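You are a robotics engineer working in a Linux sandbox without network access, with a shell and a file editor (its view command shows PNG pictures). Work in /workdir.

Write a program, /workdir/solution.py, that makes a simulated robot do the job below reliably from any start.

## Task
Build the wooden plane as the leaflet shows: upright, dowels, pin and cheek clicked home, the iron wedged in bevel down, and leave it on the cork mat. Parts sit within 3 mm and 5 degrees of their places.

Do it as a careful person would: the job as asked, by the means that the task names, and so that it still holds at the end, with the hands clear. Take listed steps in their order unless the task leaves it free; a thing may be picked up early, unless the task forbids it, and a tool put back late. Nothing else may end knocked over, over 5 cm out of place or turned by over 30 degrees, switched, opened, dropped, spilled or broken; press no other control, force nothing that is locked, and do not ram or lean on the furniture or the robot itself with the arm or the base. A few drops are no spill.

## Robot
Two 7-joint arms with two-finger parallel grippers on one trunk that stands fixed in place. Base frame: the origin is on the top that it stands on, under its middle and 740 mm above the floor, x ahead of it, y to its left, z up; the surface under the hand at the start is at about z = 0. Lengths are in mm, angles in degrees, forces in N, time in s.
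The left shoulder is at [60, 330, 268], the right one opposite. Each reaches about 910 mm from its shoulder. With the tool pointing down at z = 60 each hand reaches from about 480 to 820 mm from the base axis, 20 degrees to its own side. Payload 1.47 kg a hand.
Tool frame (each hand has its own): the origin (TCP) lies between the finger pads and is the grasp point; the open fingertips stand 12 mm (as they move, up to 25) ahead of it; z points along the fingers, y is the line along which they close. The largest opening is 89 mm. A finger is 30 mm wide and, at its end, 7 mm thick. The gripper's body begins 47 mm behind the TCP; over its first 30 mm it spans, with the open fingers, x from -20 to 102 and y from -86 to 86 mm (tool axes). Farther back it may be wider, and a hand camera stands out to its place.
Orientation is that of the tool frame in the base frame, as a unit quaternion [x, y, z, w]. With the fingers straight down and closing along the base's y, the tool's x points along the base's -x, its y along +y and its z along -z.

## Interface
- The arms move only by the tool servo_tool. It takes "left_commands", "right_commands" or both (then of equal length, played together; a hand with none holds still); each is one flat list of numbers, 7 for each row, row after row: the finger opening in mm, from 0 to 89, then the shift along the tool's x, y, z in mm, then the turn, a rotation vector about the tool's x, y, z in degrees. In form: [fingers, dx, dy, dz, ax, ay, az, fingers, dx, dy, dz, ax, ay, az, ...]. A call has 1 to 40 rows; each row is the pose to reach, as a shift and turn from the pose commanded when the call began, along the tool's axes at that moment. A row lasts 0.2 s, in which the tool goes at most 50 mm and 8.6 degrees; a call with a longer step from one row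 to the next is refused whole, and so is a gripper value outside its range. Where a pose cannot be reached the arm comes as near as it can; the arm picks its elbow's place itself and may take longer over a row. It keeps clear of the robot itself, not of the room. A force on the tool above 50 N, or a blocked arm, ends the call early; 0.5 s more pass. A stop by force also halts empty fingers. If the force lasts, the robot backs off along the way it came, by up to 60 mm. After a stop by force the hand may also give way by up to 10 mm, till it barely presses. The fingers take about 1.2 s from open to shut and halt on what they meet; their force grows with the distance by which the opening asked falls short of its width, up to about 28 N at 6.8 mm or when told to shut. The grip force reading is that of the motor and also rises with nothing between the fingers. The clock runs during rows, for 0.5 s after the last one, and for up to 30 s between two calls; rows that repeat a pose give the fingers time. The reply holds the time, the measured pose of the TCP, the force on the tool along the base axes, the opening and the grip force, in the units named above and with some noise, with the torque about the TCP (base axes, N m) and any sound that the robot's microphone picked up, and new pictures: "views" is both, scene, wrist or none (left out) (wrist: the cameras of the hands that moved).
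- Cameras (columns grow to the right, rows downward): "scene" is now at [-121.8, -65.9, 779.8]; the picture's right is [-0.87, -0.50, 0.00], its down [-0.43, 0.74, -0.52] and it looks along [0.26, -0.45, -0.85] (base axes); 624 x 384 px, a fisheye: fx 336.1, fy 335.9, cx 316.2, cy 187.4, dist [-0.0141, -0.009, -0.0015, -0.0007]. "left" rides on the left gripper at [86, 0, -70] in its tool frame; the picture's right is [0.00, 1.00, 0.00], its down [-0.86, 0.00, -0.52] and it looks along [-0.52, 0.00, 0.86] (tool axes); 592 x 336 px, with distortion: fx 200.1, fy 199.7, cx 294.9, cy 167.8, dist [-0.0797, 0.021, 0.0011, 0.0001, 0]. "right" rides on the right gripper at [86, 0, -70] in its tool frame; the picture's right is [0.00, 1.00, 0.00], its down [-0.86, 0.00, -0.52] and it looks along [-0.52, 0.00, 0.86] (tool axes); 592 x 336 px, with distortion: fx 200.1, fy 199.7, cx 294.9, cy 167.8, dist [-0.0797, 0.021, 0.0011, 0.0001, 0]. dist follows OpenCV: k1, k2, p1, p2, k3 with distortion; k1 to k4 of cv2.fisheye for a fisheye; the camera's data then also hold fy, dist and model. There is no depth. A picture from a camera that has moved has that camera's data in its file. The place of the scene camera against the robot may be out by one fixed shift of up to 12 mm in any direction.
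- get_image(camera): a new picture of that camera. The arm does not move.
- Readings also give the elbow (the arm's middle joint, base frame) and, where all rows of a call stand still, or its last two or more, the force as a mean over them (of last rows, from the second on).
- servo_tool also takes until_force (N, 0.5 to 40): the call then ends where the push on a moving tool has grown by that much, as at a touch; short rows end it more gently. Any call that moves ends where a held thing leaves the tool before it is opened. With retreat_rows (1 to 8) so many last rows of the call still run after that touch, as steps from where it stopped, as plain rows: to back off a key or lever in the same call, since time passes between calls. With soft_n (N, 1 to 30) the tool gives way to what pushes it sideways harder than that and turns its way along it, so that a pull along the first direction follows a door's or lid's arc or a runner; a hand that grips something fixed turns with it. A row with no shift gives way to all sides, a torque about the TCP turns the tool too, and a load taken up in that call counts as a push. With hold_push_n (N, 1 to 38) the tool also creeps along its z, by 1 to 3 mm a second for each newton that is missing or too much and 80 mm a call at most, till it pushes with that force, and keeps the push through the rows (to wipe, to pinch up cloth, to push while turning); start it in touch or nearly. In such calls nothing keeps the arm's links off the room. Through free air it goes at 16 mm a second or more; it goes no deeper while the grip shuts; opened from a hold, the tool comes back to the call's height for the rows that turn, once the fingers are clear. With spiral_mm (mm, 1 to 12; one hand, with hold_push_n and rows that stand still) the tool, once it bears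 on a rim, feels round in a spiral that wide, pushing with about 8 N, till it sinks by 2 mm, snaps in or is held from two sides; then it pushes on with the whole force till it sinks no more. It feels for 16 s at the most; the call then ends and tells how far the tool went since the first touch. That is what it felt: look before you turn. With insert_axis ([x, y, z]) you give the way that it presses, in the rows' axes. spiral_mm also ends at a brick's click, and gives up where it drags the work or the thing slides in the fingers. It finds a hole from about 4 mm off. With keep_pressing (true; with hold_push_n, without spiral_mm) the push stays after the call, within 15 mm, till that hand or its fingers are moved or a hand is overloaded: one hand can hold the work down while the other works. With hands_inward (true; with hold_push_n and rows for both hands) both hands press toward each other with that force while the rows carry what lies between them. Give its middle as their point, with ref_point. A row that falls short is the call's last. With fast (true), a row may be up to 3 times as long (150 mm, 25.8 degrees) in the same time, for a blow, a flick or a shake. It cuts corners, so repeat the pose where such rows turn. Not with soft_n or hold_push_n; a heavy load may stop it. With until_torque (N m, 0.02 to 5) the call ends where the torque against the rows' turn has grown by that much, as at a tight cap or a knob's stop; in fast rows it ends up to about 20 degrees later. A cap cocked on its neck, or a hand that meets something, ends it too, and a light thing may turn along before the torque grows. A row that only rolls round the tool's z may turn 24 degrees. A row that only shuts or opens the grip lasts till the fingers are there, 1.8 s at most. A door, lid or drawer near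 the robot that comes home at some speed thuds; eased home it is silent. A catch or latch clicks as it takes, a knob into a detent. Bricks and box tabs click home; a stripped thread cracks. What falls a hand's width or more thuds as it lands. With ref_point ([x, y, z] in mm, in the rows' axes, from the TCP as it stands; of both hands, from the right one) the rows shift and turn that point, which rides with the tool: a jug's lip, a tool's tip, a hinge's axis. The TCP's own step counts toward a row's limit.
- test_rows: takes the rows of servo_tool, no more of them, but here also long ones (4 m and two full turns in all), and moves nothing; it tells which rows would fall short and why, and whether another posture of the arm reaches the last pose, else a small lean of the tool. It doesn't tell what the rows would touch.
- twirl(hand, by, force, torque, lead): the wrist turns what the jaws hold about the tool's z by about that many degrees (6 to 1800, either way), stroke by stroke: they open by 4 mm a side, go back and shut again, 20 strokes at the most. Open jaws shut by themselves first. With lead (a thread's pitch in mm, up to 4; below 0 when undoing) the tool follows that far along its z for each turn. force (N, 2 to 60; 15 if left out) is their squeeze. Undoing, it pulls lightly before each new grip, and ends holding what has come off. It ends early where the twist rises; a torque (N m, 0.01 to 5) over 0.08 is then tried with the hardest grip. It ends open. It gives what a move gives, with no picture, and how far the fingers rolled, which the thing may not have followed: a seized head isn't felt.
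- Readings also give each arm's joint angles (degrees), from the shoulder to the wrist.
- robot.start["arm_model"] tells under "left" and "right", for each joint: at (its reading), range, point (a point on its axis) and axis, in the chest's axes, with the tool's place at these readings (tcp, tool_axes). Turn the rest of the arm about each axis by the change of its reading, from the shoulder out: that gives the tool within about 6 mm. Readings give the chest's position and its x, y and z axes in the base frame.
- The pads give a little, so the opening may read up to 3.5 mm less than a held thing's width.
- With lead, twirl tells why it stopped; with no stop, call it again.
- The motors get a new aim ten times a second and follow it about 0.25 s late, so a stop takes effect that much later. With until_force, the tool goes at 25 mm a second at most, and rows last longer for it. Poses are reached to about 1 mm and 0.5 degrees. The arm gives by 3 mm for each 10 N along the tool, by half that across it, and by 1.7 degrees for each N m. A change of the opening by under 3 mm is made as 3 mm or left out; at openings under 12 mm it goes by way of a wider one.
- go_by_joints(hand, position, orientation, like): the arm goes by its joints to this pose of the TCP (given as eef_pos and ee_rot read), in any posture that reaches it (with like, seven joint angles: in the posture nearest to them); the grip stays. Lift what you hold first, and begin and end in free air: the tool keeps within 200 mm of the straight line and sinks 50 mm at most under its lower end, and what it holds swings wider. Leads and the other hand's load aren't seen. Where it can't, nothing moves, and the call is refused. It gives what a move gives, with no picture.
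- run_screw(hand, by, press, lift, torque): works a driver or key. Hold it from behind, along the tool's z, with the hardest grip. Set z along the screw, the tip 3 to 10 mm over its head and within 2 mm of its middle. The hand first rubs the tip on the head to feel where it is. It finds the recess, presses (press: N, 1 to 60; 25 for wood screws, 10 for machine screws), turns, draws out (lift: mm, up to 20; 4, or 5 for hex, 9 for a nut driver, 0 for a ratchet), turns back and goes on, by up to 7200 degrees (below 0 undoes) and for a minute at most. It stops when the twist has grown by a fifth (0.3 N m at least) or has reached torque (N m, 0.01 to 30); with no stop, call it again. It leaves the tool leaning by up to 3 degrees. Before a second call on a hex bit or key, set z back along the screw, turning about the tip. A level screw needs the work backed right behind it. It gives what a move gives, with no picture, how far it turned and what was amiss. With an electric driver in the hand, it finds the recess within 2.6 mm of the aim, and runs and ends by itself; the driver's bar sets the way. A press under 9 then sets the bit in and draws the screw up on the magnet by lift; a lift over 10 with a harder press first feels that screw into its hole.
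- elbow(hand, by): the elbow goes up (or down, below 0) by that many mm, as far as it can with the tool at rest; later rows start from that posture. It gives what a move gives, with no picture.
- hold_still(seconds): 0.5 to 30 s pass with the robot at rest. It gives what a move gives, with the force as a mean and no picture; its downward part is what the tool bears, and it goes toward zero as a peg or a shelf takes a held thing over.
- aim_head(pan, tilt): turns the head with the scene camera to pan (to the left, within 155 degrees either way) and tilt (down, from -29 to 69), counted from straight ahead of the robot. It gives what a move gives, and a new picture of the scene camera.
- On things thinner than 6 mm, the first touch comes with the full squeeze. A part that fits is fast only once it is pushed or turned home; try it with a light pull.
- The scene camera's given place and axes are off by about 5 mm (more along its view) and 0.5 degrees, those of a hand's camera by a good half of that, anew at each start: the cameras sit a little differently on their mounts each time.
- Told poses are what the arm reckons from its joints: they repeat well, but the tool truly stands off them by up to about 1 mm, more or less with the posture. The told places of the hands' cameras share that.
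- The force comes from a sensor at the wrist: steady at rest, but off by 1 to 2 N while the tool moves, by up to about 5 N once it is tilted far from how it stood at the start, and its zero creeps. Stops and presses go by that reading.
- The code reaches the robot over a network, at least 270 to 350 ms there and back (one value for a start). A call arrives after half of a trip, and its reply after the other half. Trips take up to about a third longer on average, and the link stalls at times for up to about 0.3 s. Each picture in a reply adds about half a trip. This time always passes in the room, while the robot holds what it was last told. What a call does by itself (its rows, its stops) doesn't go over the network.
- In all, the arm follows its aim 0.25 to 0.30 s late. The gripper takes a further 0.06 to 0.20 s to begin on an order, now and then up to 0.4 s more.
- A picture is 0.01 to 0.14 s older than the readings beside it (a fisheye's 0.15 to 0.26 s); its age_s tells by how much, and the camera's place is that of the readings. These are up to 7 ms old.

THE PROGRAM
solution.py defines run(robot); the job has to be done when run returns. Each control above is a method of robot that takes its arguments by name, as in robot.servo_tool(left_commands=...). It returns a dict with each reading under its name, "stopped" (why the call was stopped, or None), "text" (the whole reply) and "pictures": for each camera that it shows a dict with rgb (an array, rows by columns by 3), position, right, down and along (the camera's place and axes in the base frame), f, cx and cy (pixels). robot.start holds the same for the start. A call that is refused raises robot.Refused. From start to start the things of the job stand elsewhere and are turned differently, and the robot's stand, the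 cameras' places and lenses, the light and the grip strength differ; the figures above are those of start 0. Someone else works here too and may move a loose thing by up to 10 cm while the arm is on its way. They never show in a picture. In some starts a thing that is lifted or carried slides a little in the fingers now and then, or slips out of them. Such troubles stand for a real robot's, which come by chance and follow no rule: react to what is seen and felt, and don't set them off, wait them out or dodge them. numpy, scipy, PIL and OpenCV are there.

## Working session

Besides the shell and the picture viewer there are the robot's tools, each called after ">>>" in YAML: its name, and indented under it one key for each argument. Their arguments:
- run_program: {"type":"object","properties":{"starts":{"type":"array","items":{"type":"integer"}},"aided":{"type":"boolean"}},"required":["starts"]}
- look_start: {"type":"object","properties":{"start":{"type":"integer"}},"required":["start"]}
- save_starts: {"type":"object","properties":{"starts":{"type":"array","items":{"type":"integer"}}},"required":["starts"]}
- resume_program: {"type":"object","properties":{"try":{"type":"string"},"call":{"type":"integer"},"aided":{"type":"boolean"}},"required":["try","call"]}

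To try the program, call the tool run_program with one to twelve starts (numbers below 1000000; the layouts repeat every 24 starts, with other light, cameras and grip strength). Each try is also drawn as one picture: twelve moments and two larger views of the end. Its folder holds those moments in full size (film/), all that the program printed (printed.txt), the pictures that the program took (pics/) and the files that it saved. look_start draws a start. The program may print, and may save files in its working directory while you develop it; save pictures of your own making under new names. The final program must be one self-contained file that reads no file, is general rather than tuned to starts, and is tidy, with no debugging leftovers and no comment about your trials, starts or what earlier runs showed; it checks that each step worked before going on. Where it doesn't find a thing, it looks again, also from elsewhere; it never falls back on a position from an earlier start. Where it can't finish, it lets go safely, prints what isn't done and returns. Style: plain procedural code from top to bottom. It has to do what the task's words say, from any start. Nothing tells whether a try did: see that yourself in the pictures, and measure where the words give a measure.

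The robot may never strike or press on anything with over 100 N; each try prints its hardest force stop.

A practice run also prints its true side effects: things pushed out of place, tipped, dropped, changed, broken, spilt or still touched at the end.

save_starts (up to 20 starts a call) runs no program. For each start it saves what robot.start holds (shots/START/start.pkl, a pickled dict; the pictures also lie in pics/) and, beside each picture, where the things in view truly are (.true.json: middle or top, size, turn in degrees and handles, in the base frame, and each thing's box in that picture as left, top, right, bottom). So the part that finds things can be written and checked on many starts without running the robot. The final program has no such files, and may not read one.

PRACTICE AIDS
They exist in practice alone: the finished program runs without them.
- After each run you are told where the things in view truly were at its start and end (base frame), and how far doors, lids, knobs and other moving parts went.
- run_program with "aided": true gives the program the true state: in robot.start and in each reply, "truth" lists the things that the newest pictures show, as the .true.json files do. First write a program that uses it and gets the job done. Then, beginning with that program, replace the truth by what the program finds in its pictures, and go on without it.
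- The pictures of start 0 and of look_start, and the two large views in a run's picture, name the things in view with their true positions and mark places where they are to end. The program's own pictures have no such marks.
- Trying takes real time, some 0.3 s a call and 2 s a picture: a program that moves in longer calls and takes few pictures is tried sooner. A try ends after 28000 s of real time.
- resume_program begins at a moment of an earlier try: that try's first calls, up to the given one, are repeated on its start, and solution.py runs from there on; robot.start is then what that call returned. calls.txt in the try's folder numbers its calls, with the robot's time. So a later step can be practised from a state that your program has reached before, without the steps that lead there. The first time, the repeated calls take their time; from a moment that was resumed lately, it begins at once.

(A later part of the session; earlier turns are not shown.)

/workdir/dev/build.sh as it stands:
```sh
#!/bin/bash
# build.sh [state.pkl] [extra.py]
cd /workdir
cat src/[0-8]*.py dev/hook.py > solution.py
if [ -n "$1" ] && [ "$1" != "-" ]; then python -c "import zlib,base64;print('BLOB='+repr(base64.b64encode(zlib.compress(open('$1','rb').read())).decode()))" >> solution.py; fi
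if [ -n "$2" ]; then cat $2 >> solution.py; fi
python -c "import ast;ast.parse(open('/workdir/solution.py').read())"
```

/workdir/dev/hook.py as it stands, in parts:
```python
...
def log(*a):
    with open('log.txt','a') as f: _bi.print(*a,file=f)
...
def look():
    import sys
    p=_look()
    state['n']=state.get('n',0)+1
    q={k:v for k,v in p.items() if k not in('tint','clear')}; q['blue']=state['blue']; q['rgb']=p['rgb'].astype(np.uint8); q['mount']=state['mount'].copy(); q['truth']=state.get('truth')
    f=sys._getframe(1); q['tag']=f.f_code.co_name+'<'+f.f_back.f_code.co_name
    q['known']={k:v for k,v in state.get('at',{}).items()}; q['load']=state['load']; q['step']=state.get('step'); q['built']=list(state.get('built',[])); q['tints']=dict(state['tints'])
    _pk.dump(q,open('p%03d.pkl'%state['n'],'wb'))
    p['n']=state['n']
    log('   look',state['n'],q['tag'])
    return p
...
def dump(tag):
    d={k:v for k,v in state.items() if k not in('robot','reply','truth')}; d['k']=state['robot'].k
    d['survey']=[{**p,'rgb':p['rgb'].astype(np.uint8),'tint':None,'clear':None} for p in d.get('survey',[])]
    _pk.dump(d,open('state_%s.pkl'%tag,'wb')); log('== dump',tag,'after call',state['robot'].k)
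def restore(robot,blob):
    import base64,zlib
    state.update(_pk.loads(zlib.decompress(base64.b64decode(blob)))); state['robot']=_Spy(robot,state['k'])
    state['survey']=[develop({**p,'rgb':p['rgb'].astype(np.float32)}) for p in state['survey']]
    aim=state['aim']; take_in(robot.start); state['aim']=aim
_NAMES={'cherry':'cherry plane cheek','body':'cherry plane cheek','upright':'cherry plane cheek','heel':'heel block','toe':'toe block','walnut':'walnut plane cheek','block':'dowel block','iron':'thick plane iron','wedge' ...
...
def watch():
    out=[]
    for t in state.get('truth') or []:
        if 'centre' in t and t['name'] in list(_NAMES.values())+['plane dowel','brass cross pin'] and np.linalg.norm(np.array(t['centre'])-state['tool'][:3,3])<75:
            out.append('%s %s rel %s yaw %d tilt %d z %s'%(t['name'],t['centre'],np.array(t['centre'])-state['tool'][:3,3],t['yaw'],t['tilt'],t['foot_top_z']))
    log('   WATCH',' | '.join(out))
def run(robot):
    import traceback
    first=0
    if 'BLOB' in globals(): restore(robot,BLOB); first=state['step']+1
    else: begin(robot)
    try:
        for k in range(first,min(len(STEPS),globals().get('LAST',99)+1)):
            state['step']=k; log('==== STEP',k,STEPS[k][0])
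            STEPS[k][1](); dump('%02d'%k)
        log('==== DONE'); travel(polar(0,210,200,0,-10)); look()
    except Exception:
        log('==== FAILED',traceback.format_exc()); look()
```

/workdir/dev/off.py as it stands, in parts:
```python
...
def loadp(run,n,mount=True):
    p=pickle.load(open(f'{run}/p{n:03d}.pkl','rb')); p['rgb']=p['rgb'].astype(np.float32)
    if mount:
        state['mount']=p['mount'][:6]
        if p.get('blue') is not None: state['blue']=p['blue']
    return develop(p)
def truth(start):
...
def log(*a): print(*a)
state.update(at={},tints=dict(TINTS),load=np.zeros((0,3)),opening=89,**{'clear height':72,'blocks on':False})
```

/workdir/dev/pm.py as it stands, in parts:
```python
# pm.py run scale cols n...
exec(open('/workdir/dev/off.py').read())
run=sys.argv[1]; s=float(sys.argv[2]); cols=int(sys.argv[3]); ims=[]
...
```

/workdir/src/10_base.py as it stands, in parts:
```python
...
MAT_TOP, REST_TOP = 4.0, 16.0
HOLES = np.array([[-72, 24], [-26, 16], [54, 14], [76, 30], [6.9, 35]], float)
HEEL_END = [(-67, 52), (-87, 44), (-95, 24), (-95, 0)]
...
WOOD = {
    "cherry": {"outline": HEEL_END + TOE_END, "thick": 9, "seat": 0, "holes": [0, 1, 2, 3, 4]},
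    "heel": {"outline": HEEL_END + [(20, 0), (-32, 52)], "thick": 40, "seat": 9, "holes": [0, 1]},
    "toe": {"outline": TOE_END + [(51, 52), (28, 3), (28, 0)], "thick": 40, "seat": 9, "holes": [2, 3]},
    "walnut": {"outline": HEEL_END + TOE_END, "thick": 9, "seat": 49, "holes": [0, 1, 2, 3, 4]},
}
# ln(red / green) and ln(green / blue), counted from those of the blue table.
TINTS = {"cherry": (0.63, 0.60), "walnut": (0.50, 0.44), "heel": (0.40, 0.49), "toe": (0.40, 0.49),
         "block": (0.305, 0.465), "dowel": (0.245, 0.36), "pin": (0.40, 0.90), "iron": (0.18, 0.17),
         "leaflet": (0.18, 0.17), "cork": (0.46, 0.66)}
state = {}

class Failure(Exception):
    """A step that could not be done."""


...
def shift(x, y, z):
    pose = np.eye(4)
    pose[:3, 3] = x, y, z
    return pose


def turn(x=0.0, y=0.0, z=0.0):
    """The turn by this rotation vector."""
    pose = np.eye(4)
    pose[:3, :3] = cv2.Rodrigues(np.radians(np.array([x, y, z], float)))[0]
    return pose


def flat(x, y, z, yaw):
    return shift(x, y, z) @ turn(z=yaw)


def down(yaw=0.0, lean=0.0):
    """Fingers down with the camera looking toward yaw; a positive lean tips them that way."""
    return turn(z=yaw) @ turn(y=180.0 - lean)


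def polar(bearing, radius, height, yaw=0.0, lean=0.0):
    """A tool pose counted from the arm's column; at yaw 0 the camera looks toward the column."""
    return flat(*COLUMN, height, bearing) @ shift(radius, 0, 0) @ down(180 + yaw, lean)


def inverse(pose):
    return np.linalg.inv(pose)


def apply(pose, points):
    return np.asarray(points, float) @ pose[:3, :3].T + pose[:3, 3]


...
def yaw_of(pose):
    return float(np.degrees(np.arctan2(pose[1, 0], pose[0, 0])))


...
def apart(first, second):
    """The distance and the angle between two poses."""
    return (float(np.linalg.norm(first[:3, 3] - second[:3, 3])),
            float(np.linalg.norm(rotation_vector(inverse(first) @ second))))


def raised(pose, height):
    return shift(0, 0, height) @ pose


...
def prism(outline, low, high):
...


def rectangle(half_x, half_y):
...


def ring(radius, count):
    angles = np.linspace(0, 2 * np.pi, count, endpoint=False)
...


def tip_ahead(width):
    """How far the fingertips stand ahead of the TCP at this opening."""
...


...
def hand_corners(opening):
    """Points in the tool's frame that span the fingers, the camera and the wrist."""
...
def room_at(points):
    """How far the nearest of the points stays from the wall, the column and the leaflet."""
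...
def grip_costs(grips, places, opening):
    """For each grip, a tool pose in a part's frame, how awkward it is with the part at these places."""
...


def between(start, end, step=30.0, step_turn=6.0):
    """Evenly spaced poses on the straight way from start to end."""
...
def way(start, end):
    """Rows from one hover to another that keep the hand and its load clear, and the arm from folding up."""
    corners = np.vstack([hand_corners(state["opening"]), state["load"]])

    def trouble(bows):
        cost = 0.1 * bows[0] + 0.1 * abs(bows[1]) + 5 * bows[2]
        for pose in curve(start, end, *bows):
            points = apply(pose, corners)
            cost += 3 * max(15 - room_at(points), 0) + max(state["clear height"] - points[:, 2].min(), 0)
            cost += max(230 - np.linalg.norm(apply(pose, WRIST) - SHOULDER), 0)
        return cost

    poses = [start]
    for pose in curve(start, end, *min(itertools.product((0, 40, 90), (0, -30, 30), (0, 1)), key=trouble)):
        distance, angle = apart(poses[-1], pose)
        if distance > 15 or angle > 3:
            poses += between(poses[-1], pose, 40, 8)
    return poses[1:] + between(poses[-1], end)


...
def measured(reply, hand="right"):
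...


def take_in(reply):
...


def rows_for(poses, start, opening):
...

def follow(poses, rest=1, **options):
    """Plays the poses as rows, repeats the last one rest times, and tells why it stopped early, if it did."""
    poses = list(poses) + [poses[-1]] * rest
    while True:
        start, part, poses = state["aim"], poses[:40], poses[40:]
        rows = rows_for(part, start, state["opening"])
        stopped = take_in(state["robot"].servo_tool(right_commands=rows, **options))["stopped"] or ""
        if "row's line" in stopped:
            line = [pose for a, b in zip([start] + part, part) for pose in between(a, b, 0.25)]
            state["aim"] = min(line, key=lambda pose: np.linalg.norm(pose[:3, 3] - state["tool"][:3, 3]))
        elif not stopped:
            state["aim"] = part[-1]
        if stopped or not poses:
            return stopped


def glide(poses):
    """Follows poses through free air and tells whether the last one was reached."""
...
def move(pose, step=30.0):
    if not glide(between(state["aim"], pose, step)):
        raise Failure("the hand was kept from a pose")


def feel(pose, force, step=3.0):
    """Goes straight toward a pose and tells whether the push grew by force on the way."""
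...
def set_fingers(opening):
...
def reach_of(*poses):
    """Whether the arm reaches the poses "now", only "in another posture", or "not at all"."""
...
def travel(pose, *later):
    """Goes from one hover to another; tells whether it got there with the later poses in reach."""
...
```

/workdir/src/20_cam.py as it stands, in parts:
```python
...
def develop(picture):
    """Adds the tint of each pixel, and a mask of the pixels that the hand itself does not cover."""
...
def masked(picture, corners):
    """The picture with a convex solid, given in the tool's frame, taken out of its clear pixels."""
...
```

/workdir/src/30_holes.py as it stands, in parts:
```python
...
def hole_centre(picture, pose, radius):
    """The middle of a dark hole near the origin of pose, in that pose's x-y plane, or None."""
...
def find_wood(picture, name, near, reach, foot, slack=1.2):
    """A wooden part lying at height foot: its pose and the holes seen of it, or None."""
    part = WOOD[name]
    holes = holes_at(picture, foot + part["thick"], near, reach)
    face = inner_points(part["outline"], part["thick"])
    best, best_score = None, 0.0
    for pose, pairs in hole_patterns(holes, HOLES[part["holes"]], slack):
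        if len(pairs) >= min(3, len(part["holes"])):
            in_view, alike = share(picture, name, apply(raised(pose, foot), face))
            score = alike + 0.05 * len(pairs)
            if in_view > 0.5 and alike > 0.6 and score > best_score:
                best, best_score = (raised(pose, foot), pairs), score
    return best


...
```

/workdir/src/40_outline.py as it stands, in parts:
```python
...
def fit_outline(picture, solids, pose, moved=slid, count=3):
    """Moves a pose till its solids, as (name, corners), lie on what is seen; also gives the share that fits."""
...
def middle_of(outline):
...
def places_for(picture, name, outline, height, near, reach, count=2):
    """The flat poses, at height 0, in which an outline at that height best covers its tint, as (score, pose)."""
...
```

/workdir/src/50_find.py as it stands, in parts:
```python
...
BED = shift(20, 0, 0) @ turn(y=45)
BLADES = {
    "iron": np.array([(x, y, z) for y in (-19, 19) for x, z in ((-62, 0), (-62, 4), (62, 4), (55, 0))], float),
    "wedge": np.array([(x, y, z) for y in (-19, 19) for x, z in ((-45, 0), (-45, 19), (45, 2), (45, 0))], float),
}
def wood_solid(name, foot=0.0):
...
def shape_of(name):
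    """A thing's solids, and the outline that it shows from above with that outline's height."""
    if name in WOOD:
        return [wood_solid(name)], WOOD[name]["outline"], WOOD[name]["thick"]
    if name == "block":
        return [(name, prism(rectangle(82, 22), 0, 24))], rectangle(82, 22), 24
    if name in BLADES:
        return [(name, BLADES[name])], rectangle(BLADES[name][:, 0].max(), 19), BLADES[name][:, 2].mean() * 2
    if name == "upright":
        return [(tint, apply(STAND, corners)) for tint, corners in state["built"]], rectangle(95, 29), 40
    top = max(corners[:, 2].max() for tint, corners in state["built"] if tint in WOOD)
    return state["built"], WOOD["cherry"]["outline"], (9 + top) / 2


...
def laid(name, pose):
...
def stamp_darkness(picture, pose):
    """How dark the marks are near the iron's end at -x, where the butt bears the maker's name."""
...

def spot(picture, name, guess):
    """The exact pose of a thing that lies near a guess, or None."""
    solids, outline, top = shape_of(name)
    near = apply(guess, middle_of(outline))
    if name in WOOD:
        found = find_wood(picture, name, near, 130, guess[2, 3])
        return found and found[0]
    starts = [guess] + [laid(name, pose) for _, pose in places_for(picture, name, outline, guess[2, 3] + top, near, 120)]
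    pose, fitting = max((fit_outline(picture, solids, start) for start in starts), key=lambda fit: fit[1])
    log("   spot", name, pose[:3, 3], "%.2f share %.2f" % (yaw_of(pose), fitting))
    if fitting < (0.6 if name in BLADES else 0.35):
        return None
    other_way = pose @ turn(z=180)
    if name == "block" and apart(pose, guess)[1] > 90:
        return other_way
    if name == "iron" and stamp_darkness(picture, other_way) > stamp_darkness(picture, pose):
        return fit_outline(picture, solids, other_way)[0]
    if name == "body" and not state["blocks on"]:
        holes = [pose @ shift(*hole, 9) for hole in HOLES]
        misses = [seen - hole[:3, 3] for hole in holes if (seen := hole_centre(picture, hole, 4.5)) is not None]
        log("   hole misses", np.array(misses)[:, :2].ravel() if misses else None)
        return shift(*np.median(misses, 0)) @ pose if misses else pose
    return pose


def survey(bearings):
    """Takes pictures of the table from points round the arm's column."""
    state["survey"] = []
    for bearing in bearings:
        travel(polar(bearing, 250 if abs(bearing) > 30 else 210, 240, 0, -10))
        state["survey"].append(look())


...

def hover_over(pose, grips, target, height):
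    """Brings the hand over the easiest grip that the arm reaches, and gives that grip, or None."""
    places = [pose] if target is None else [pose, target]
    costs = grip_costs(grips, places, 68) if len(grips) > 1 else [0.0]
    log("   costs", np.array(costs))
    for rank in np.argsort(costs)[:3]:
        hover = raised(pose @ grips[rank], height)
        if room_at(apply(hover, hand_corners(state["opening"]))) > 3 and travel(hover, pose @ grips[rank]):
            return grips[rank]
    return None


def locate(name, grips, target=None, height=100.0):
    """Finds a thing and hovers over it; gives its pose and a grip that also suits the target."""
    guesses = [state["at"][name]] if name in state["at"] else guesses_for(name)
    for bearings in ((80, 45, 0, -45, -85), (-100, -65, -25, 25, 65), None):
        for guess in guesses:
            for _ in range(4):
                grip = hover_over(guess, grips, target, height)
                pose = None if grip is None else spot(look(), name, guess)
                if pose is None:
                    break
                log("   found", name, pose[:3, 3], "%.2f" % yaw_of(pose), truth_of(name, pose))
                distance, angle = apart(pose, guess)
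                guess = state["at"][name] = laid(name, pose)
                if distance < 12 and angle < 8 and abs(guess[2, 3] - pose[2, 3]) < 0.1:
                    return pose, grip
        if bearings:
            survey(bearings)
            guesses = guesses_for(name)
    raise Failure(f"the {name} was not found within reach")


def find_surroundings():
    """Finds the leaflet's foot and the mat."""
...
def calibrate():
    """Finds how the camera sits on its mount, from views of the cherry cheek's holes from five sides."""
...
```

```bash
cd /workdir && cp -r src src_v2 && python - <<'EOF'
p='src/10_base.py'; s=open(p).read()
s=s.replace('''class Failure(Exception):
    """A step that could not be done."""''','''class Setback(Exception):
    """What spoilt one try at a step."""''')
s=s.replace('"walnut": (0.50, 0.44)','"walnut": (0.48, 0.41)')
s=s.replace('''            state["aim"] = part[-1]
        if stopped or not poses:''','''            state["aim"] = part[-1]
        if state["held"] and ("left the tool" in stopped or state["width"] < state["held"]["width"] - 4):
            state["dropped"], state["held"] = state["tool"] @ inverse(state["held"]["grip"]), None
            log("   DROPPED", state["dropped"][:3, 3])
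            raise Setback("the part slipped out of the fingers")
        if stopped or not poses:''')
s=s.replace('raise Failure("the hand was kept from a pose")','raise Setback("the hand was kept from a pose")')
s=s.replace('''    corners = np.vstack([hand_corners(state["opening"]), state["load"]])
''','''    corners = np.vstack([hand_corners(state["opening"])] + ([state["held"]["corners"]] if state["held"] else []))
''')
open(p,'w').write(s)

p='src/50_find.py'; s=open(p).read()
s=s.replace('raise Failure','raise Setback')
s=s.replace('''        return [(name, prism(rectangle(82, 22), 0, 24))], rectangle(82, 22), 24''','''        return [(name, prism(rectangle(82, 22), 0, 24))], rectangle(82, 22), 24''')
old=s[s.index('def spot('):s.index('def survey(')]
new='''def on_holes(picture, pose, holes):
    """A pose shifted so that its empty holes, as points in its frame, lie on those that are seen."""
    places = [pose @ shift(*hole) for hole in holes]
    misses = [seen - place[:3, 3] for place in places if (seen := hole_centre(picture, place, 4.5)) is not None]
    log("   hole misses", np.array(misses)[:, :2].ravel() if misses else None)
    return shift(*np.median(misses, 0)) @ pose if misses else pose


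def spot(picture, name, guess):
    """The exact pose of a thing that lies near a guess, or None."""
    solids, outline, top = shape_of(name)
    near = apply(guess, middle_of(outline))
    if state["held"]:
        picture = masked(picture, state["held"]["corners"])
    if name in WOOD:
        found = find_wood(picture, name, near, 130, guess[2, 3])
        return found and found[0]
    starts = [guess] + [laid(name, pose) for _, pose in places_for(picture, name, outline, guess[2, 3] + top, near, 120)]
    pose, fitting = max((fit_outline(picture, solids, start) for start in starts), key=lambda fit: fit[1])
    log("   spot", name, pose[:3, 3], "%.2f share %.2f" % (yaw_of(pose), fitting))
    if fitting < (0.6 if name in BLADES else 0.35):
        return None
    other_way = pose @ turn(z=180)
    if name == "iron" and stamp_darkness(picture, other_way) > stamp_darkness(picture, pose):
        return fit_outline(picture, solids, other_way)[0]
    if name == "block":
        empty = [(slot, 0, 24) for number, slot in enumerate(SLOTS) if number not in state["in block"]]
        return on_holes(picture, other_way if apart(pose, guess)[1] > 90 else pose, empty)
    if name == "body":
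        return on_holes(picture, pose, [(*hole, 9) for hole in HOLES[len(solids) - 1:]])
    return pose


'''
s=s.replace(old,new)
old=s[s.index('def hover_over('):s.index('def locate(')]
new='''def hover_over(pose, grips, target, height):
    """Brings the hand over the easiest grip that the arm reaches, and gives that grip, or None."""
    places = [pose] if target is None else [pose, target]
    costs = grip_costs(grips, places, 68) if len(grips) > 1 else [0.0]
    log("   costs", np.array(costs))
    for rank in np.argsort(costs)[:16]:
        grip, hover = grips[rank], raised(pose @ grips[rank], height)
        if (costs[rank] < 150 and room_at(apply(hover, hand_corners(state["opening"]))) > 3
                and all(reach_of(place @ grip) != "not at all" for place in places) and travel(hover, pose @ grip)):
            return grip
    return None


'''
s=s.replace(old,new)
open(p,'w').write(s)

p='src/10_base.py'; s=open(p).read()
s=s.replace('''HOLES = np.array([[-72, 24], [-26, 16], [54, 14], [76, 30], [6.9, 35]], float)''','''HOLES = np.array([[76, 30], [54, 14], [-26, 16], [-72, 24], [6.9, 35]], float)
SLOTS = [68, 34, -34, -68, 0]''')
s=s.replace('"thick": 40, "seat": 9, "holes": [0, 1]}','"thick": 40, "seat": 9, "holes": [2, 3] }').replace('"thick": 40, "seat": 9, "holes": [2, 3]}','"thick": 40, "seat": 9, "holes": [0, 1]}').replace('[2, 3] }','[2, 3]}')
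open(p,'w').write(s)
p='src/30_holes.py'; s=open(p).read()
s=s.replace("if in_view > 0.5 and alike > 0.6 and score > best_score:","if in_view > 0.5 and alike > (0.3 if len(pairs) > 3 else 0.6) and score > best_score:")
open(p,'w').write(s)
EOF
grep -n '"holes"' src/10_base.py
cat > src/60_steps.py <<'EOF'


# ---------------------------------------------------------------- handling parts

UP = np.array([0.0, 0.0, 1.0])
PECKS = [(x, y, 0.0) for x, y in [(0, 0), *ring(1.4, 6), *ring(2.7, 12)]]


def pinch(x, y, height, yaw, lean, width):
    """The grip whose fingertips stand at x, y of a part's frame, with their lower corners at height."""
    tips = shift(x, y, height + 15 * abs(np.sin(np.radians(lean))))
    return tips @ down(yaw, lean) @ shift(0, 0, -tip_ahead(width))


def edge_grips(places, height):
    """Grips across a wooden part's sole and top, each given as (x, yaw, lean)."""
    return [pinch(x, 26, height, yaw, lean, 52) for x, yaw, lean in places]


def grasp(pose, grip, width, corners):
    """Comes down on a part and shuts the fingers on it; gives the grip as it came out."""
    state["opening"] = width + 16
    move(raised(pose @ grip, 55))
    if feel(pose @ grip, 8):
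        raise Setback("the fingers met something on their way down")
    set_fingers(max(width - 12, 0))
    if abs(state["width"] - width) > 2.5:
        raise Setback("the fingers did not close on the part")
    x, _, z = (inverse(pose @ grip) @ state["tool"])[:3, 3]
    grip = grip @ shift(x, 0, z)
    state["held"] = {"grip": grip, "width": width, "corners": apply(inverse(grip), corners), "source": state["aim"]}
    return grip


def release(hover):
    """Takes the push off the tool, opens the fingers and draws back to a hover."""
    state["held"] = None
    follow([state["tool"]], rest=2)
    set_fingers(min(state["width"] + 16, 89))
    move(shift(*(hover[:3, 3] - state["aim"][:3, 3]) * 0.4) @ state["aim"], 8)
    move(hover)


def feed(seat, back, mouth, offsets):
    """Feeds the held part toward its seat, from back, till it is past the mouth; gives the seat that took it."""
    for offset in offsets:
        place = shift(*offset) @ seat
        move(shift(*back * (mouth + 5)) @ place, 4)
        for force, least in ((5, 0.9), (10, 2.5)):
            touched = feel(shift(*back * (mouth - 4.5)) @ place, force, 1)
            depth = mouth - (state["tool"][:3, 3] - place[:3, 3]) @ back
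            log("   feed", np.array(offset), "depth %.1f" % depth)
            if not touched or depth > 2.5:
                return place
            if depth < least:
                break
    move(shift(*back * (mouth + 5)) @ seat, 4)
    raise Setback("the part did not find its way in")


def clear_hand():
    """Lays a held part down where it was taken, and raises the open hand."""
    if state["held"]:
        source = state["held"]["source"]
        move(raised(state["aim"], 40), 10)
        travel(raised(source, 85))
        if state["held"]["width"] < 12:
            source = feed(source, UP, 16, PECKS)
        feel(raised(source, -4), 5)
    release(raised(state["tool"], np.clip(150 - state["tool"][2, 3], 10, 100)))


def prod(point, direction, tool, force, depth):
    """Pushes with the shut fingertips on a point, along a direction; tool gives their orientation."""
    def at(ahead):
        return shift(*(point + direction * ahead - tool[:3, 3])) @ tool @ shift(0, 0, -tip_ahead(0))

    state["opening"] = 0
    travel(raised(at(-25), 30), at(0))
    move(at(-12), 10)
    feel(at(depth), force, 1)
    move(at(-25), 10)
    move(raised(at(-25), 50))


# ---------------------------------------------------------------- the leaflet's steps

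def bring(name, grips, width, target, corners):
    """Carries a thing low over the mat to the target, where the arm can work on it."""
    for _ in range(4):
        state["opening"] = 89
        pose, grip = locate(name, grips, target, 70 if name == "upright" else 100)
        distance, angle = apart(pose, target)
        if distance < 5 and angle < 3:
            return
        grip = grasp(pose, grip, width, corners)
        move(raised(pose @ grip, 8), 4)
        move(raised(target @ grip, 6), 10)
        feel(raised(target @ grip, -3), 5, 1)
        release(raised(target @ grip, 80))
        state["at"][name] = target
    raise Setback("it does not stay where it is set down")


def lay_cherry():
    """Lays the cherry cheek where the arm can work on all of it."""
    site = state["at"]["mat"] @ flat(68, 0, MAT_TOP, -90)
    places = [(side * x, yaw + side * skew, lean) for x, skew in ((50, 0), (60, 0), (60, 12))
              for lean in (-15, -25, -35, -45) for side, yaw in ((1, 0), (-1, 180))]
    bring("cherry", edge_grips(places, 1.5), 52, site, wood_solid("cherry")[1])
    state["at"]["body"] = state["at"].pop("cherry")
    state["built"] = [wood_solid("cherry")]


def fit_rod(number):
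    """Takes a dowel or the pin from its slot in the block and clicks it into its hole in the cherry cheek."""
    name, width = ("pin", 10) if number == 4 else ("dowel", 8)
    corners = prism(ring(width / 2, 16), 0, 55)
    in_block, in_cheek = shift(SLOTS[number], 0, 8), shift(*HOLES[number], 3)
    hold = shift(0, 0, 55) @ down(0, -15 if number < 2 else 15)
    state["opening"] = 89
    block, grip = locate("block", [in_block @ turn(z=yaw) @ hold for yaw in (0, 180)], height=75)
    source = block @ grip @ inverse(hold)
    grip = grasp(source, hold, width, corners)
    move(raised(source @ grip, 72), 10)
    body, _ = locate("body", [in_cheek @ grip], height=75)
    seat = body @ in_cheek @ grip
    move(raised(seat, 32), 15)
    look(); watch()
    state["heard"] = ""
    seat = feed(seat, UP, 6, PECKS)
    for force in (24, 32):
        if "snap" not in state["heard"]:
            feel(raised(seat, -force * 0.42), force - max(state["force"][2], 0), 1)
    if "snap" not in state["heard"]:
        raise Setback("no click was heard")
    state["built"].append((name, apply(in_cheek, corners)))
    state["in block"].discard(number)
    release(raised(seat, 75))


def fit_wood(name, places):
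    """Slides a block or the walnut cheek down over the rods; the cheek is pressed till it clicks."""
    part = WOOD[name]
    grips = edge_grips(places, 1.5 if name == "walnut" else 20)
    mouth = 58 - part["seat"]
    state["opening"] = 89
    _, grip = locate(name, grips, raised(state["at"]["body"], part["seat"]))
    body, _ = locate("body", [raised(grip, part["seat"])])
    source, grip = locate(name, grips, raised(body, part["seat"]))
    grip = grasp(source, grip, 52, wood_solid(name)[1])
    move(raised(source @ grip, 80), 15)
    seat = raised(body, part["seat"]) @ grip
    travel(raised(seat, mouth + 18), seat)
    look(); watch()
    state["heard"] = ""
    seat = feed(seat, UP, mouth, PECKS)
    touched = feel(raised(seat, -14), 30, 1) if name == "walnut" else feel(raised(seat, -4), 8)
    log("   seat %.1f" % (state["tool"][2, 3] - seat[2, 3]))
    if not touched or state["tool"][2, 3] - seat[2, 3] > 6:
        raise Setback("it did not come down on its seat")
    release(raised(seat, 100))
    look(); watch()
    state["built"].append(wood_solid(name, part["seat"]))


def press_walnut():
    """Presses on the walnut cheek if it has not clicked yet."""
    for x in (0, -45, 55):
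        if "snap" not in state["heard"]:
            body = state["at"]["body"]
            prod(apply(body, [x, 22, 58]), -UP, body @ down(180, 0), 35, 16)
    if "snap" not in state["heard"]:
        raise Setback("no click was heard")


def roll_over():
    """Rolls the body over the edge of its sole with the shut fingertips."""
    def pushing(angle, gap=0.0):
        _, y, z = apply(turn(x=angle), [0, 52 + gap, 49])
        return pinch(3, y + 8, z - 8, 180, -25, 0)

    state["opening"] = 89
    body, _ = locate("body", [raised(pushing(0, -34), 5)], height=80)
    set_fingers(0)
    move(raised(body @ pushing(0, 9), 35))
    if feel(body @ pushing(0, 9), 6):
        raise Setback("the fingers met something on their way down")
    follow([body @ pushing(angle) for angle in np.linspace(0, 52, 18)], until_force=10)
    move(raised(state["aim"], 60))
    set_fingers(89)
    upright = spot(look(), "upright", body @ shift(0, -35, 0))
    if upright is None:
        raise Setback("the body did not roll onto its sole")
    state["at"]["upright"] = upright


def set_upright():
    grips = [shift(x, 0, 42) @ down(180, -35) for x in (-20, -35, -50, -65)]
    bring("upright", grips, 58, state["at"]["mat"] @ flat(86, 0, MAT_TOP, -90), prism(rectangle(95, 29), 0, 52))


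def fit_blade(name):
    """Slides the iron down the bed to the sole, or drives the wedge in between the iron and the pin."""
    if name == "iron":
        in_body, mouth = BED @ shift(-66, 0, 0), 63.5
        grips = [pinch(-45, 0, -3.5, 180, -15, 38), pinch(-53, 0, -3, 0, 0, 38), pinch(-53, 0, -5, 0, -15, 38)]
    else:
        in_body, mouth = BED @ shift(-54.5, 0, 4), 57.5
        grips = [pinch(-30, 0, 1, yaw, lean, 38) for yaw, lean in ((180, -15), (0, 0), (0, -15), (0, 10))]
    state["opening"] = 89
    body, _ = locate("upright", [shift(-20, 0, 42) @ down(180, -35)], height=90)
    source, grip = locate(name, grips, body @ in_body, 80)
    grip = grasp(source, grip, 38, BLADES[name])
    move(raised(source @ grip, 10), 4)
    move(raised(source @ grip, 105), 15)
    bed = body @ in_body
    back, across = -bed[:3, 0], bed[:3, 1]
    seat = bed @ shift(0, 0, 1.8) @ grip
    travel(raised(shift(*back * (mouth + 8)) @ seat, 45), seat)
    move(shift(*back * (mouth + 8)) @ seat, 10)
    look(); watch()
    place = feed(seat, back, mouth - 3, [across * side for side in (0, 1.2, -1.2, 2.4, -2.4)])
    bed = shift(*(place[:3, 3] - seat[:3, 3])) @ bed
    feel(bed @ shift(-10, 0, 1.2) @ grip, 8, 2)
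    if name == "iron":
        feel(bed @ shift(8, 0, -0.5) @ grip, 5, 1)
    else:
        feel(bed @ shift(14, 0, -2.5) @ grip, 24, 1)
    log("   depth", (inverse(bed) @ state["tool"] @ inverse(grip))[:3, 3])
    release(raised(state["tool"] @ shift(0, 0, -30), 40))
    look(); watch()
    state["clear height"] = 102.0


def begin(robot):
    """Notes the start and brings both hands up and clear of the leaflet."""
    state.update({"robot": robot, "model": robot.start["arm_model"]["right"], "opening": 89.0, "heard": "",
                  "chest": np.array(robot.start["chest position"], float), "mount": np.zeros(6), "at": {},
                  "tints": dict(TINTS), "held": None, "dropped": None, "clear height": 72.0,
                  "in block": set(range(5))})
    take_in(robot.start)
    left = measured(robot.start, "left")
    over = shift(left[0, 3] - 40, left[1, 3], 380) @ down()
    poses = between(left, over, 40) + between(over, shift(330, 220, 420) @ down(), 40)
    take_in(robot.servo_tool(left_commands=rows_for(poses, left, 89.0)))
    x, y, z = state["tool"][:3, 3]
    move(shift(min(x, 370), y, max(z, 360 if x > 300 else 300)) @ down())


def look_around():
    find_surroundings()
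    calibrate()
    survey((80, 45, -45, -85))


STEPS = [
    ("look around", look_around),
    ("lay out the cherry cheek", lay_cherry),
    ("click in the first dowel", fit_rod, 0),
    ("click in the second dowel", fit_rod, 1),
    ("click in the third dowel", fit_rod, 2),
    ("click in the fourth dowel", fit_rod, 3),
    ("click in the pin", fit_rod, 4),
    ("fit the heel block", fit_wood, "heel", [(-50, yaw, lean) for yaw in (0, 180) for lean in (10, -10, 25, -25)]),
    ("fit the toe block", fit_wood, "toe", [(62, yaw, lean) for yaw in (0, 180) for lean in (10, -10, 25, -25)]),
    ("put on the walnut cheek", fit_wood, "walnut",
     [(-10, 180, -15), (-30, 180, -15), (-30, 180, -5), (0, 180, 0), (15, 180, 15), (30, 180, 10), (10, 180, 25)]),
    ("click the walnut cheek home", press_walnut),
    ("roll the body upright", roll_over),
    ("set the body square on the mat", set_upright),
    ("put in the iron", fit_blade, "iron"),
    ("drive in the wedge", fit_blade, "wedge"),
]
EOF
python - <<'EOF'
p='/workdir/dev/hook.py'; s=open(p).read()
s=s.replace("q['load']=state['load'];","q['held']=state['held']; q['in block']=set(state['in block']);")
old=s[s.index("def run(robot):"):]
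new='''def watch_all():
    log('   ALL',' | '.join('%s %s yaw %d tilt %d z %s'%(t['name'],t['centre'],t['yaw'],t['tilt'],t['foot_top_z']) for t in state.get('truth') or [] if 'centre' in t and t['name'] in list(_NAMES.values())+['plane dowel','brass cross pin'] and np.linalg.norm(np.array(t['centre'])[:2]-state['tool'][:2,3])<130))
def run(robot):
    import traceback
    first=0
    if 'BLOB' in globals(): restore(robot,BLOB); first=state['step']+1
    else: begin(robot)
    try:
        for k in range(first,min(len(STEPS),globals().get('LAST',99)+1)):
            state['step']=k; log('==== STEP',k,STEPS[k][0])
            for attempt in range(4):
                try:
                    if attempt: clear_hand()
                    STEPS[k][1](*STEPS[k][2:]); break
                except Setback as e:
                    log('==== SETBACK',e)
                    if state['dropped'] is not None and k not in (1,12):
                        state['opening']=89; move(raised(state['aim'],40)); look(); watch_all(); dump('drop'); raise
            else: raise Setback('gave up')
            dump('%02d'%k)
        log('==== DONE'); travel(polar(0,210,200,0,-10)); look()
    except Exception:
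        log('==== FAILED',traceback.format_exc()); look()
'''
s=s.replace(old,new)
open(p,'w').write(s)
p='/workdir/dev/off.py'; s=open(p).read()
s=s.replace("load=np.zeros((0,3)),opening=89,**{'clear height':72,'blocks on':False})","held=None,opening=89,**{'clear height':72,'in block':set()})")
s=s.replace("    return develop(p)","    if mount and 'held' in p: state.update(held=p['held'],built=p['built'],at=dict(p['known']),**{'in block':p['in block']})\n    return develop(p)")
open(p,'w').write(s)
EOF
cat > dev/sum.py <<'EOF'
import sys,glob,re
for d in sorted(glob.glob('/workdir/runs/%s_*'%sys.argv[1]),key=lambda d:int(d.split('start')[-1])):
    try: L=open(d+'/log.txt').read().split('\n')
    except Exception: print(d,'no log'); continue
    ok=any('==== DONE' in l for l in L)
    step=0; pecks={}; notes=[]
    for l in L:
        if l.startswith('==== STEP'): step=int(l.split()[2])
        if l.startswith('   feed'): pecks[step]=pecks.get(step,0)+1
        if 'SETBACK' in l: notes.append('%d:%s'%(step,l[13:]))
        if re.match(r'^(\S+\.)?\w*(Error|Refused|Exception)\b',l): notes.append(l[:150])
        if re.search('above 50|blocked|overload',l): notes.append('%d:STOP'%step)
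    t=[l for l in L if re.search(r' t\d+ ',l)]
    print(d.split('/')[-1],'DONE' if ok else 'FAIL@%d'%step, re.search(r' (t\d+) ',t[-1]).group(1), 'pecks',{k:v for k,v in pecks.items() if v>1},'surveys',sum('look' in l and 'survey<locate' in l for l in L)//5, 'joints',sum(bool(re.match(r'\d+ take_posture<',l)) for l in L)//2, notes or '')
EOF
dev/build.sh
```

```text
28:    "cherry": {"outline": HEEL_END + TOE_END, "thick": 9, "seat": 0, "holes": [0, 1, 2, 3, 4]},
29:    "heel": {"outline": HEEL_END + [(20, 0), (-32, 52)], "thick": 40, "seat": 9, "holes": [2, 3]},
30:    "toe": {"outline": TOE_END + [(51, 52), (28, 3), (28, 0)], "thick": 40, "seat": 9, "holes": [0, 1]},
31:    "walnut": {"outline": HEEL_END + TOE_END, "thick": 9, "seat": 49, "holes": [0, 1, 2, 3, 4]},
```

>>> run_program:
  starts: [0,9,5,6,7,8]
  aided: true

```text
start 0: the program ran to its end; ended at 664 s after 361 calls; force stops 0; side effects: none; picture: runs/029_start0/film.png
truly, at the start (base frame, mm): cork mat top [165.0, -330.0, 4.0], turned -90.0 degrees; cherry plane cheek middle [193.0, -329.0, 9.0], turned -100.0 degrees; heel block middle [172.0, -112.0, 20.0], turned -115.0 degrees; toe block middle [80.0, -119.0, 20.0], turned -89.0 degrees; thick plane iron middle [243.0, -558.0, 18.0], turned -104.0 degrees; plane wedge middle [175.0, -542.0, 21.0], turned -104.0 degrees; plane dowel middle [280.0, -42.0, 36.0], turned -89.0 degrees; plane dowel middle [280.0, -76.0, 36.0], turned -89.0 degrees; plane dowel middle [281.0, -144.0, 36.0], turned -89.0 degrees; plane dowel middle [281.0, -178.0, 36.0], turned -89.0 degrees; brass cross pin middle [280.0, -110.0, 36.0], turned -89.0 degrees; walnut plane cheek middle [22.0, -527.0, 5.0], turned -72.0 degrees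; dowel block middle [280.0, -110.0, 12.0], turned -89.0 degrees; ribbed rest middle [209.0, -550.0, 8.0], turned -104.0 degrees; raised panel middle [225.0, 108.0, 9.0], turned -90.0 degrees; wooden plane leaflet middle [440.0, -332.0, 133.0], turned -97.0 degrees
truly, at the end (base frame, mm): cork mat top [165.0, -330.0, 4.0], turned -90.0 degrees; cherry plane cheek middle [22.0, -526.0, 5.0], turned -72.0 degrees; toe block middle [40.0, -585.0, 29.0], turned -73.0 degrees; thick plane iron middle [243.0, -558.0, 18.0], turned -104.0 degrees; plane wedge middle [175.0, -542.0, 21.0], turned -104.0 degrees; plane dowel middle [-2.0, -458.0, 31.0], turned -72.0 degrees; plane dowel middle [5.0, -504.0, 31.0], turned -72.0 degrees; plane dowel middle [27.0, -581.0, 31.0], turned -73.0 degrees; plane dowel middle [49.0, -597.0, 31.0], turned -72.0 degrees; brass cross pin middle [32.0, -530.0, 31.0], turned -72.0 degrees; walnut plane cheek middle [22.0, -526.0, 54.0], turned -72.0 degrees; ribbed rest middle [209.0, -550.0, 8.0], turned -104.0 degrees; panelled door leaflet middle [479.0, 420.0, 133.0], turned -90.0 degrees; raised panel middle [225.0, 200.0, 9.0], turned -90.0 degrees; raised panel middle [225.0, 108.0, 9.0], turned -90.0 degrees

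start 9: the program ran to its end; ended at 364 s after 182 calls; force stops 0; side effects: none; picture: runs/029_start9/film.png
truly, at the start (base frame, mm): cork mat top [165.0, -330.0, 4.0], turned -90.0 degrees; cherry plane cheek middle [168.0, -338.0, 9.0], turned -98.0 degrees; heel block middle [171.0, -124.0, 20.0], turned -88.0 degrees; toe block middle [45.0, -143.0, 20.0], turned -98.0 degrees; thick plane iron middle [234.0, -553.0, 18.0], turned -94.0 degrees; plane wedge middle [164.0, -548.0, 21.0], turned -94.0 degrees; plane dowel middle [303.0, -40.0, 36.0], turned -105.0 degrees; plane dowel middle [294.0, -73.0, 36.0], turned -105.0 degrees; plane dowel middle [277.0, -139.0, 36.0], turned -105.0 degrees; plane dowel middle [268.0, -172.0, 36.0], turned -105.0 degrees; brass cross pin middle [285.0, -106.0, 36.0], turned -105.0 degrees; walnut plane cheek middle [24.0, -581.0, 5.0], turned -75.0 degrees; dowel block middle [285.0, -106.0, 12.0], turned -105.0 degrees; ribbed rest middle [199.0, -550.0, 8.0], turned -94.0 degrees; wooden plane leaflet middle [464.0, -370.0, 133.0], turned -96.0 degrees; raised panel middle [225.0, 108.0, 9.0], turned -90.0 degrees
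truly, at the end (base frame, mm): cork mat top [165.0, -330.0, 4.0], turned -90.0 degrees; cherry plane cheek middle [269.0, -329.0, 9.0], turned -90.0 degrees; heel block middle [170.0, -120.0, 20.0], turned -103.0 degrees; toe block middle [45.0, -143.0, 20.0], turned -98.0 degrees; thick plane iron middle [234.0, -553.0, 18.0], turned -94.0 degrees; plane wedge middle [164.0, -548.0, 21.0], turned -94.0 degrees; plane dowel middle [267.0, -257.0, 35.0], turned -90.0 degrees; plane dowel middle [259.0, -303.0, 35.0], turned -89.0 degrees; plane dowel middle [257.0, -383.0, 35.0], turned -67.0 degrees; plane dowel middle [273.0, -405.0, 35.0], turned 89.0 degrees; brass cross pin middle [278.0, -336.0, 35.0], turned -90.0 degrees; walnut plane cheek middle [24.0, -581.0, 5.0], turned -75.0 degrees; dowel block middle [288.0, -107.0, 12.0], turned -105.0 degrees; turned door knob middle [65.0, 86.0, 32.0], turned -90.0 degrees; raised panel middle [225.0, 108.0, 9.0], turned -90.0 degrees; peg block middle [65.0, 145.0, 13.0], turned -90.0 degrees

start 5: the program ran to its end; ended at 386 s after 203 calls; force stops 0; side effects: none; picture: runs/029_start5/film.png
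truly, at the start (base frame, mm): cork mat top [165.0, -330.0, 4.0], turned -90.0 degrees; cherry plane cheek middle [186.0, -332.0, 9.0], turned -89.0 degrees; heel block middle [151.0, -114.0, 20.0], turned -91.0 degrees; toe block middle [45.0, -136.0, 20.0], turned -76.0 degrees; thick plane iron middle [239.0, -528.0, 18.0], turned -76.0 degrees; plane wedge middle [171.0, -545.0, 21.0], turned -76.0 degrees; plane dowel middle [220.0, 19.0, 36.0], turned -83.0 degrees; plane dowel middle [224.0, -14.0, 36.0], turned -83.0 degrees; plane dowel middle [232.0, -82.0, 36.0], turned -83.0 degrees; plane dowel middle [236.0, -116.0, 36.0], turned -83.0 degrees; brass cross pin middle [228.0, -48.0, 36.0], turned -83.0 degrees; walnut plane cheek middle [35.0, -552.0, 5.0], turned -66.0 degrees; ribbed rest middle [205.0, -537.0, 8.0], turned -76.0 degrees; dowel block middle [228.0, -48.0, 12.0], turned -83.0 degrees; raised panel middle [225.0, 108.0, 9.0], turned -90.0 degrees; raised panel middle [225.0, 200.0, 9.0], turned -90.0 degrees
truly, at the end (base frame, mm): cherry plane cheek middle [275.0, -324.0, 9.0], turned -91.0 degrees; heel block middle [276.0, -287.0, 33.0], turned -91.0 degrees; toe block middle [44.0, -132.0, 20.0], turned -71.0 degrees; thick plane iron middle [239.0, -528.0, 18.0], turned -76.0 degrees; plane dowel middle [262.0, -378.0, 35.0], turned -91.0 degrees; plane dowel middle [277.0, -401.0, 35.0], turned -64.0 degrees; dowel block middle [228.0, -48.0, 12.0], turned -83.0 degrees; turned door knob middle [65.0, 86.0, 32.0], turned -90.0 degrees; door peg middle [84.0, 126.0, 24.0], turned -90.0 degrees; peg block middle [65.0, 145.0, 13.0], turned -90.0 degrees; door peg middle [46.0, 164.0, 24.0], turned -90.0 degrees; door peg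 middle [84.0, 164.0, 24.0], turned -90.0 degrees; raised panel middle [225.0, 108.0, 9.0], turned -90.0 degrees; door peg middle [46.0, 202.0, 24.0], turned -90.0 degrees; door peg middle [84.0, 202.0, 24.0], turned -90.0 degrees; raised panel middle [225.0, 200.0, 9.0], turned -90.0 degrees

start 6: the program ran to its end; ended at 826 s after 427 calls; force stops 0; side effects: none; picture: runs/029_start6/film.png
truly, at the start (base frame, mm): cork mat top [165.0, -330.0, 4.0], turned -90.0 degrees; cherry plane cheek middle [208.0, -334.0, 9.0], turned -92.0 degrees; heel block middle [161.0, -96.0, 20.0], turned -88.0 degrees; toe block middle [14.0, -115.0, 20.0], turned -85.0 degrees; thick plane iron middle [263.0, -583.0, 18.0], turned -99.0 degrees; plane wedge middle [194.0, -572.0, 21.0], turned -99.0 degrees; walnut plane cheek middle [33.0, -604.0, 5.0], turned -91.0 degrees; wooden plane leaflet middle [438.0, -376.0, 133.0], turned -96.0 degrees; dowel block middle [246.0, -102.0, 12.0], turned -77.0 degrees; raised panel middle [225.0, 108.0, 9.0], turned -90.0 degrees; ribbed rest middle [229.0, -578.0, 8.0], turned -99.0 degrees; raised panel middle [225.0, 200.0, 9.0], turned -90.0 degrees
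truly, at the end (base frame, mm): cork mat top [165.0, -330.0, 4.0], turned -90.0 degrees; cherry plane cheek middle [280.0, -335.0, 30.0], turned -90.0 degrees; heel block middle [256.0, -297.0, 30.0], turned -90.0 degrees; toe block middle [255.0, -396.0, 30.0], turned -90.0 degrees; thick plane iron middle [256.0, -315.0, 47.0], turned -90.0 degrees; plane wedge middle [257.0, -322.0, 49.0], turned -90.0 degrees; brass cross pin middle [254.0, -342.0, 39.0], turned -90.0 degrees; walnut plane cheek middle [231.0, -335.0, 30.0], turned -90.0 degrees; wooden plane leaflet middle [438.0, -376.0, 133.0], turned -96.0 degrees; dowel block middle [247.0, -102.0, 12.0], turned -77.0 degrees; ribbed rest middle [229.0, -578.0, 8.0], turned -99.0 degrees; panelled door leaflet middle [479.0, 420.0, 133.0], turned -90.0 degrees; raised panel middle [225.0, 200.0, 9.0], turned -90.0 degrees; raised panel middle [225.0, 108.0, 9.0], turned -90.0 degrees

start 7: the program ran to its end; ended at 716 s after 398 calls; force stops 0; side effects: none; picture: runs/029_start7/film.png
truly, at the start (base frame, mm): cork mat top [165.0, -330.0, 4.0], turned -90.0 degrees; cherry plane cheek middle [224.0, -335.0, 9.0], turned -79.0 degrees; heel block middle [175.0, -120.0, 20.0], turned -105.0 degrees; toe block middle [63.0, -88.0, 20.0], turned -94.0 degrees; thick plane iron middle [277.0, -597.0, 18.0], turned -109.0 degrees; plane wedge middle [211.0, -575.0, 21.0], turned -109.0 degrees; plane dowel middle [271.0, -43.0, 36.0], turned -92.0 degrees; plane dowel middle [270.0, -77.0, 36.0], turned -92.0 degrees; plane dowel middle [268.0, -145.0, 36.0], turned -92.0 degrees; plane dowel middle [267.0, -179.0, 36.0], turned -92.0 degrees; brass cross pin middle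 [269.0, -111.0, 36.0], turned -92.0 degrees; walnut plane cheek middle [54.0, -595.0, 5.0], turned -99.0 degrees; dowel block middle [269.0, -111.0, 12.0], turned -92.0 degrees; wooden plane leaflet middle [451.0, -280.0, 133.0], turned -83.0 degrees; ribbed rest middle [244.0, -586.0, 8.0], turned -109.0 degrees; raised panel middle [225.0, 108.0, 9.0], turned -90.0 degrees
truly, at the end (base frame, mm): cork mat top [165.0, -330.0, 4.0], turned -90.0 degrees; cherry plane cheek middle [54.0, -595.0, 5.0], turned -99.0 degrees; heel block middle [61.0, -558.0, 29.0], turned -99.0 degrees; toe block middle [45.0, -656.0, 29.0], turned -100.0 degrees; thick plane iron middle [277.0, -597.0, 18.0], turned -109.0 degrees; plane wedge middle [211.0, -575.0, 21.0], turned -109.0 degrees; plane dowel middle [64.0, -524.0, 31.0], turned -99.0 degrees; plane dowel middle [49.0, -568.0, 31.0], turned -99.0 degrees; plane dowel middle [34.0, -646.0, 31.0], turned -99.0 degrees; plane dowel middle [46.0, -671.0, 31.0], turned 80.0 degrees; brass cross pin middle [62.0, -603.0, 31.0], turned -100.0 degrees; walnut plane cheek middle [54.0, -595.0, 54.0], turned -100.0 degrees; ribbed rest middle [244.0, -586.0, 8.0], turned -109.0 degrees; panelled door leaflet middle [479.0, 420.0, 133.0], turned -90.0 degrees; raised panel middle [225.0, 200.0, 9.0], turned -90.0 degrees; raised panel middle [225.0, 108.0, 9.0], turned -90.0 degrees

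start 8: the program ran to its end; ended at 698 s after 389 calls; force stops 0; side effects: none; picture: runs/029_start8/film.png
truly, at the start (base frame, mm): cork mat top [165.0, -330.0, 4.0], turned -90.0 degrees; cherry plane cheek middle [193.0, -333.0, 9.0], turned -82.0 degrees; heel block middle [184.0, -85.0, 20.0], turned -95.0 degrees; toe block middle [108.0, -130.0, 20.0], turned -85.0 degrees; thick plane iron middle [286.0, -522.0, 18.0], turned -90.0 degrees; plane wedge middle [216.0, -522.0, 21.0], turned -90.0 degrees; plane dowel middle [283.0, -51.0, 36.0], turned -97.0 degrees; plane dowel middle [279.0, -85.0, 36.0], turned -97.0 degrees; plane dowel middle [271.0, -152.0, 36.0], turned -97.0 degrees; plane dowel middle [267.0, -186.0, 36.0], turned -97.0 degrees; brass cross pin middle [275.0, -118.0, 36.0], turned -97.0 degrees; walnut plane cheek middle [98.0, -580.0, 5.0], turned -83.0 degrees; wooden plane leaflet middle [496.0, -277.0, 133.0], turned -86.0 degrees; dowel block middle [275.0, -118.0, 12.0], turned -97.0 degrees; ribbed rest middle [251.0, -522.0, 8.0], turned -90.0 degrees; raised panel middle [225.0, 108.0, 9.0], turned -90.0 degrees
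truly, at the end (base frame, mm): cork mat top [165.0, -330.0, 4.0], turned -90.0 degrees; thick plane iron middle [286.0, -522.0, 18.0], turned -90.0 degrees; plane wedge middle [216.0, -522.0, 21.0], turned -90.0 degrees; plane dowel middle [83.0, -553.0, 31.0], turned -83.0 degrees; plane dowel middle [91.0, -633.0, 31.0], turned -84.0 degrees; plane dowel middle [109.0, -653.0, 31.0], turned 97.0 degrees; brass cross pin middle [106.0, -584.0, 31.0], turned -83.0 degrees; walnut plane cheek middle [96.0, -578.0, 54.0], turned -83.0 degrees; ribbed rest middle [251.0, -522.0, 8.0], turned -90.0 degrees; panelled door leaflet middle [479.0, 420.0, 133.0], turned -90.0 degrees; raised panel middle [225.0, 200.0, 9.0], turned -90.0 degrees; raised panel middle [225.0, 108.0, 9.0], turned -90.0 degrees
```

```bash
cd /workdir && python dev/sum.py 029
```

```text
029_start0 FAIL@9 t663 pecks {9: 4} surveys 6 joints 0 ['9:it did not come down on its seat', '9:the walnut was not found within reach', '9:the walnut was not found within reach', '9:the walnut was not found within reach']
029_start5 FAIL@8 t385 pecks {7: 2} surveys 0 joints 0 ['8:the part slipped out of the fingers']
029_start6 DONE t825 pecks {4: 27, 5: 5, 6: 4, 8: 5} surveys 0 joints 0 ['4:the part did not find its way in']
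029_start7 FAIL@9 t715 pecks {2: 2, 8: 2, 9: 4} surveys 6 joints 1 ['9:it did not come down on its seat', '9:the walnut was not found within reach', '9:the walnut was not found within reach', '9:the walnut was not found within reach']
029_start8 FAIL@9 t697 pecks {2: 5, 5: 2, 6: 2, 9: 2} surveys 6 joints 0 ['9:it did not come down on its seat', '9:the walnut was not found within reach', '9:the walnut was not found within reach', '9:the walnut was not found within reach']
029_start9 FAIL@7 t363 pecks {4: 2, 5: 6} surveys 0 joints 0 ['7:the part slipped out of the fingers']
```

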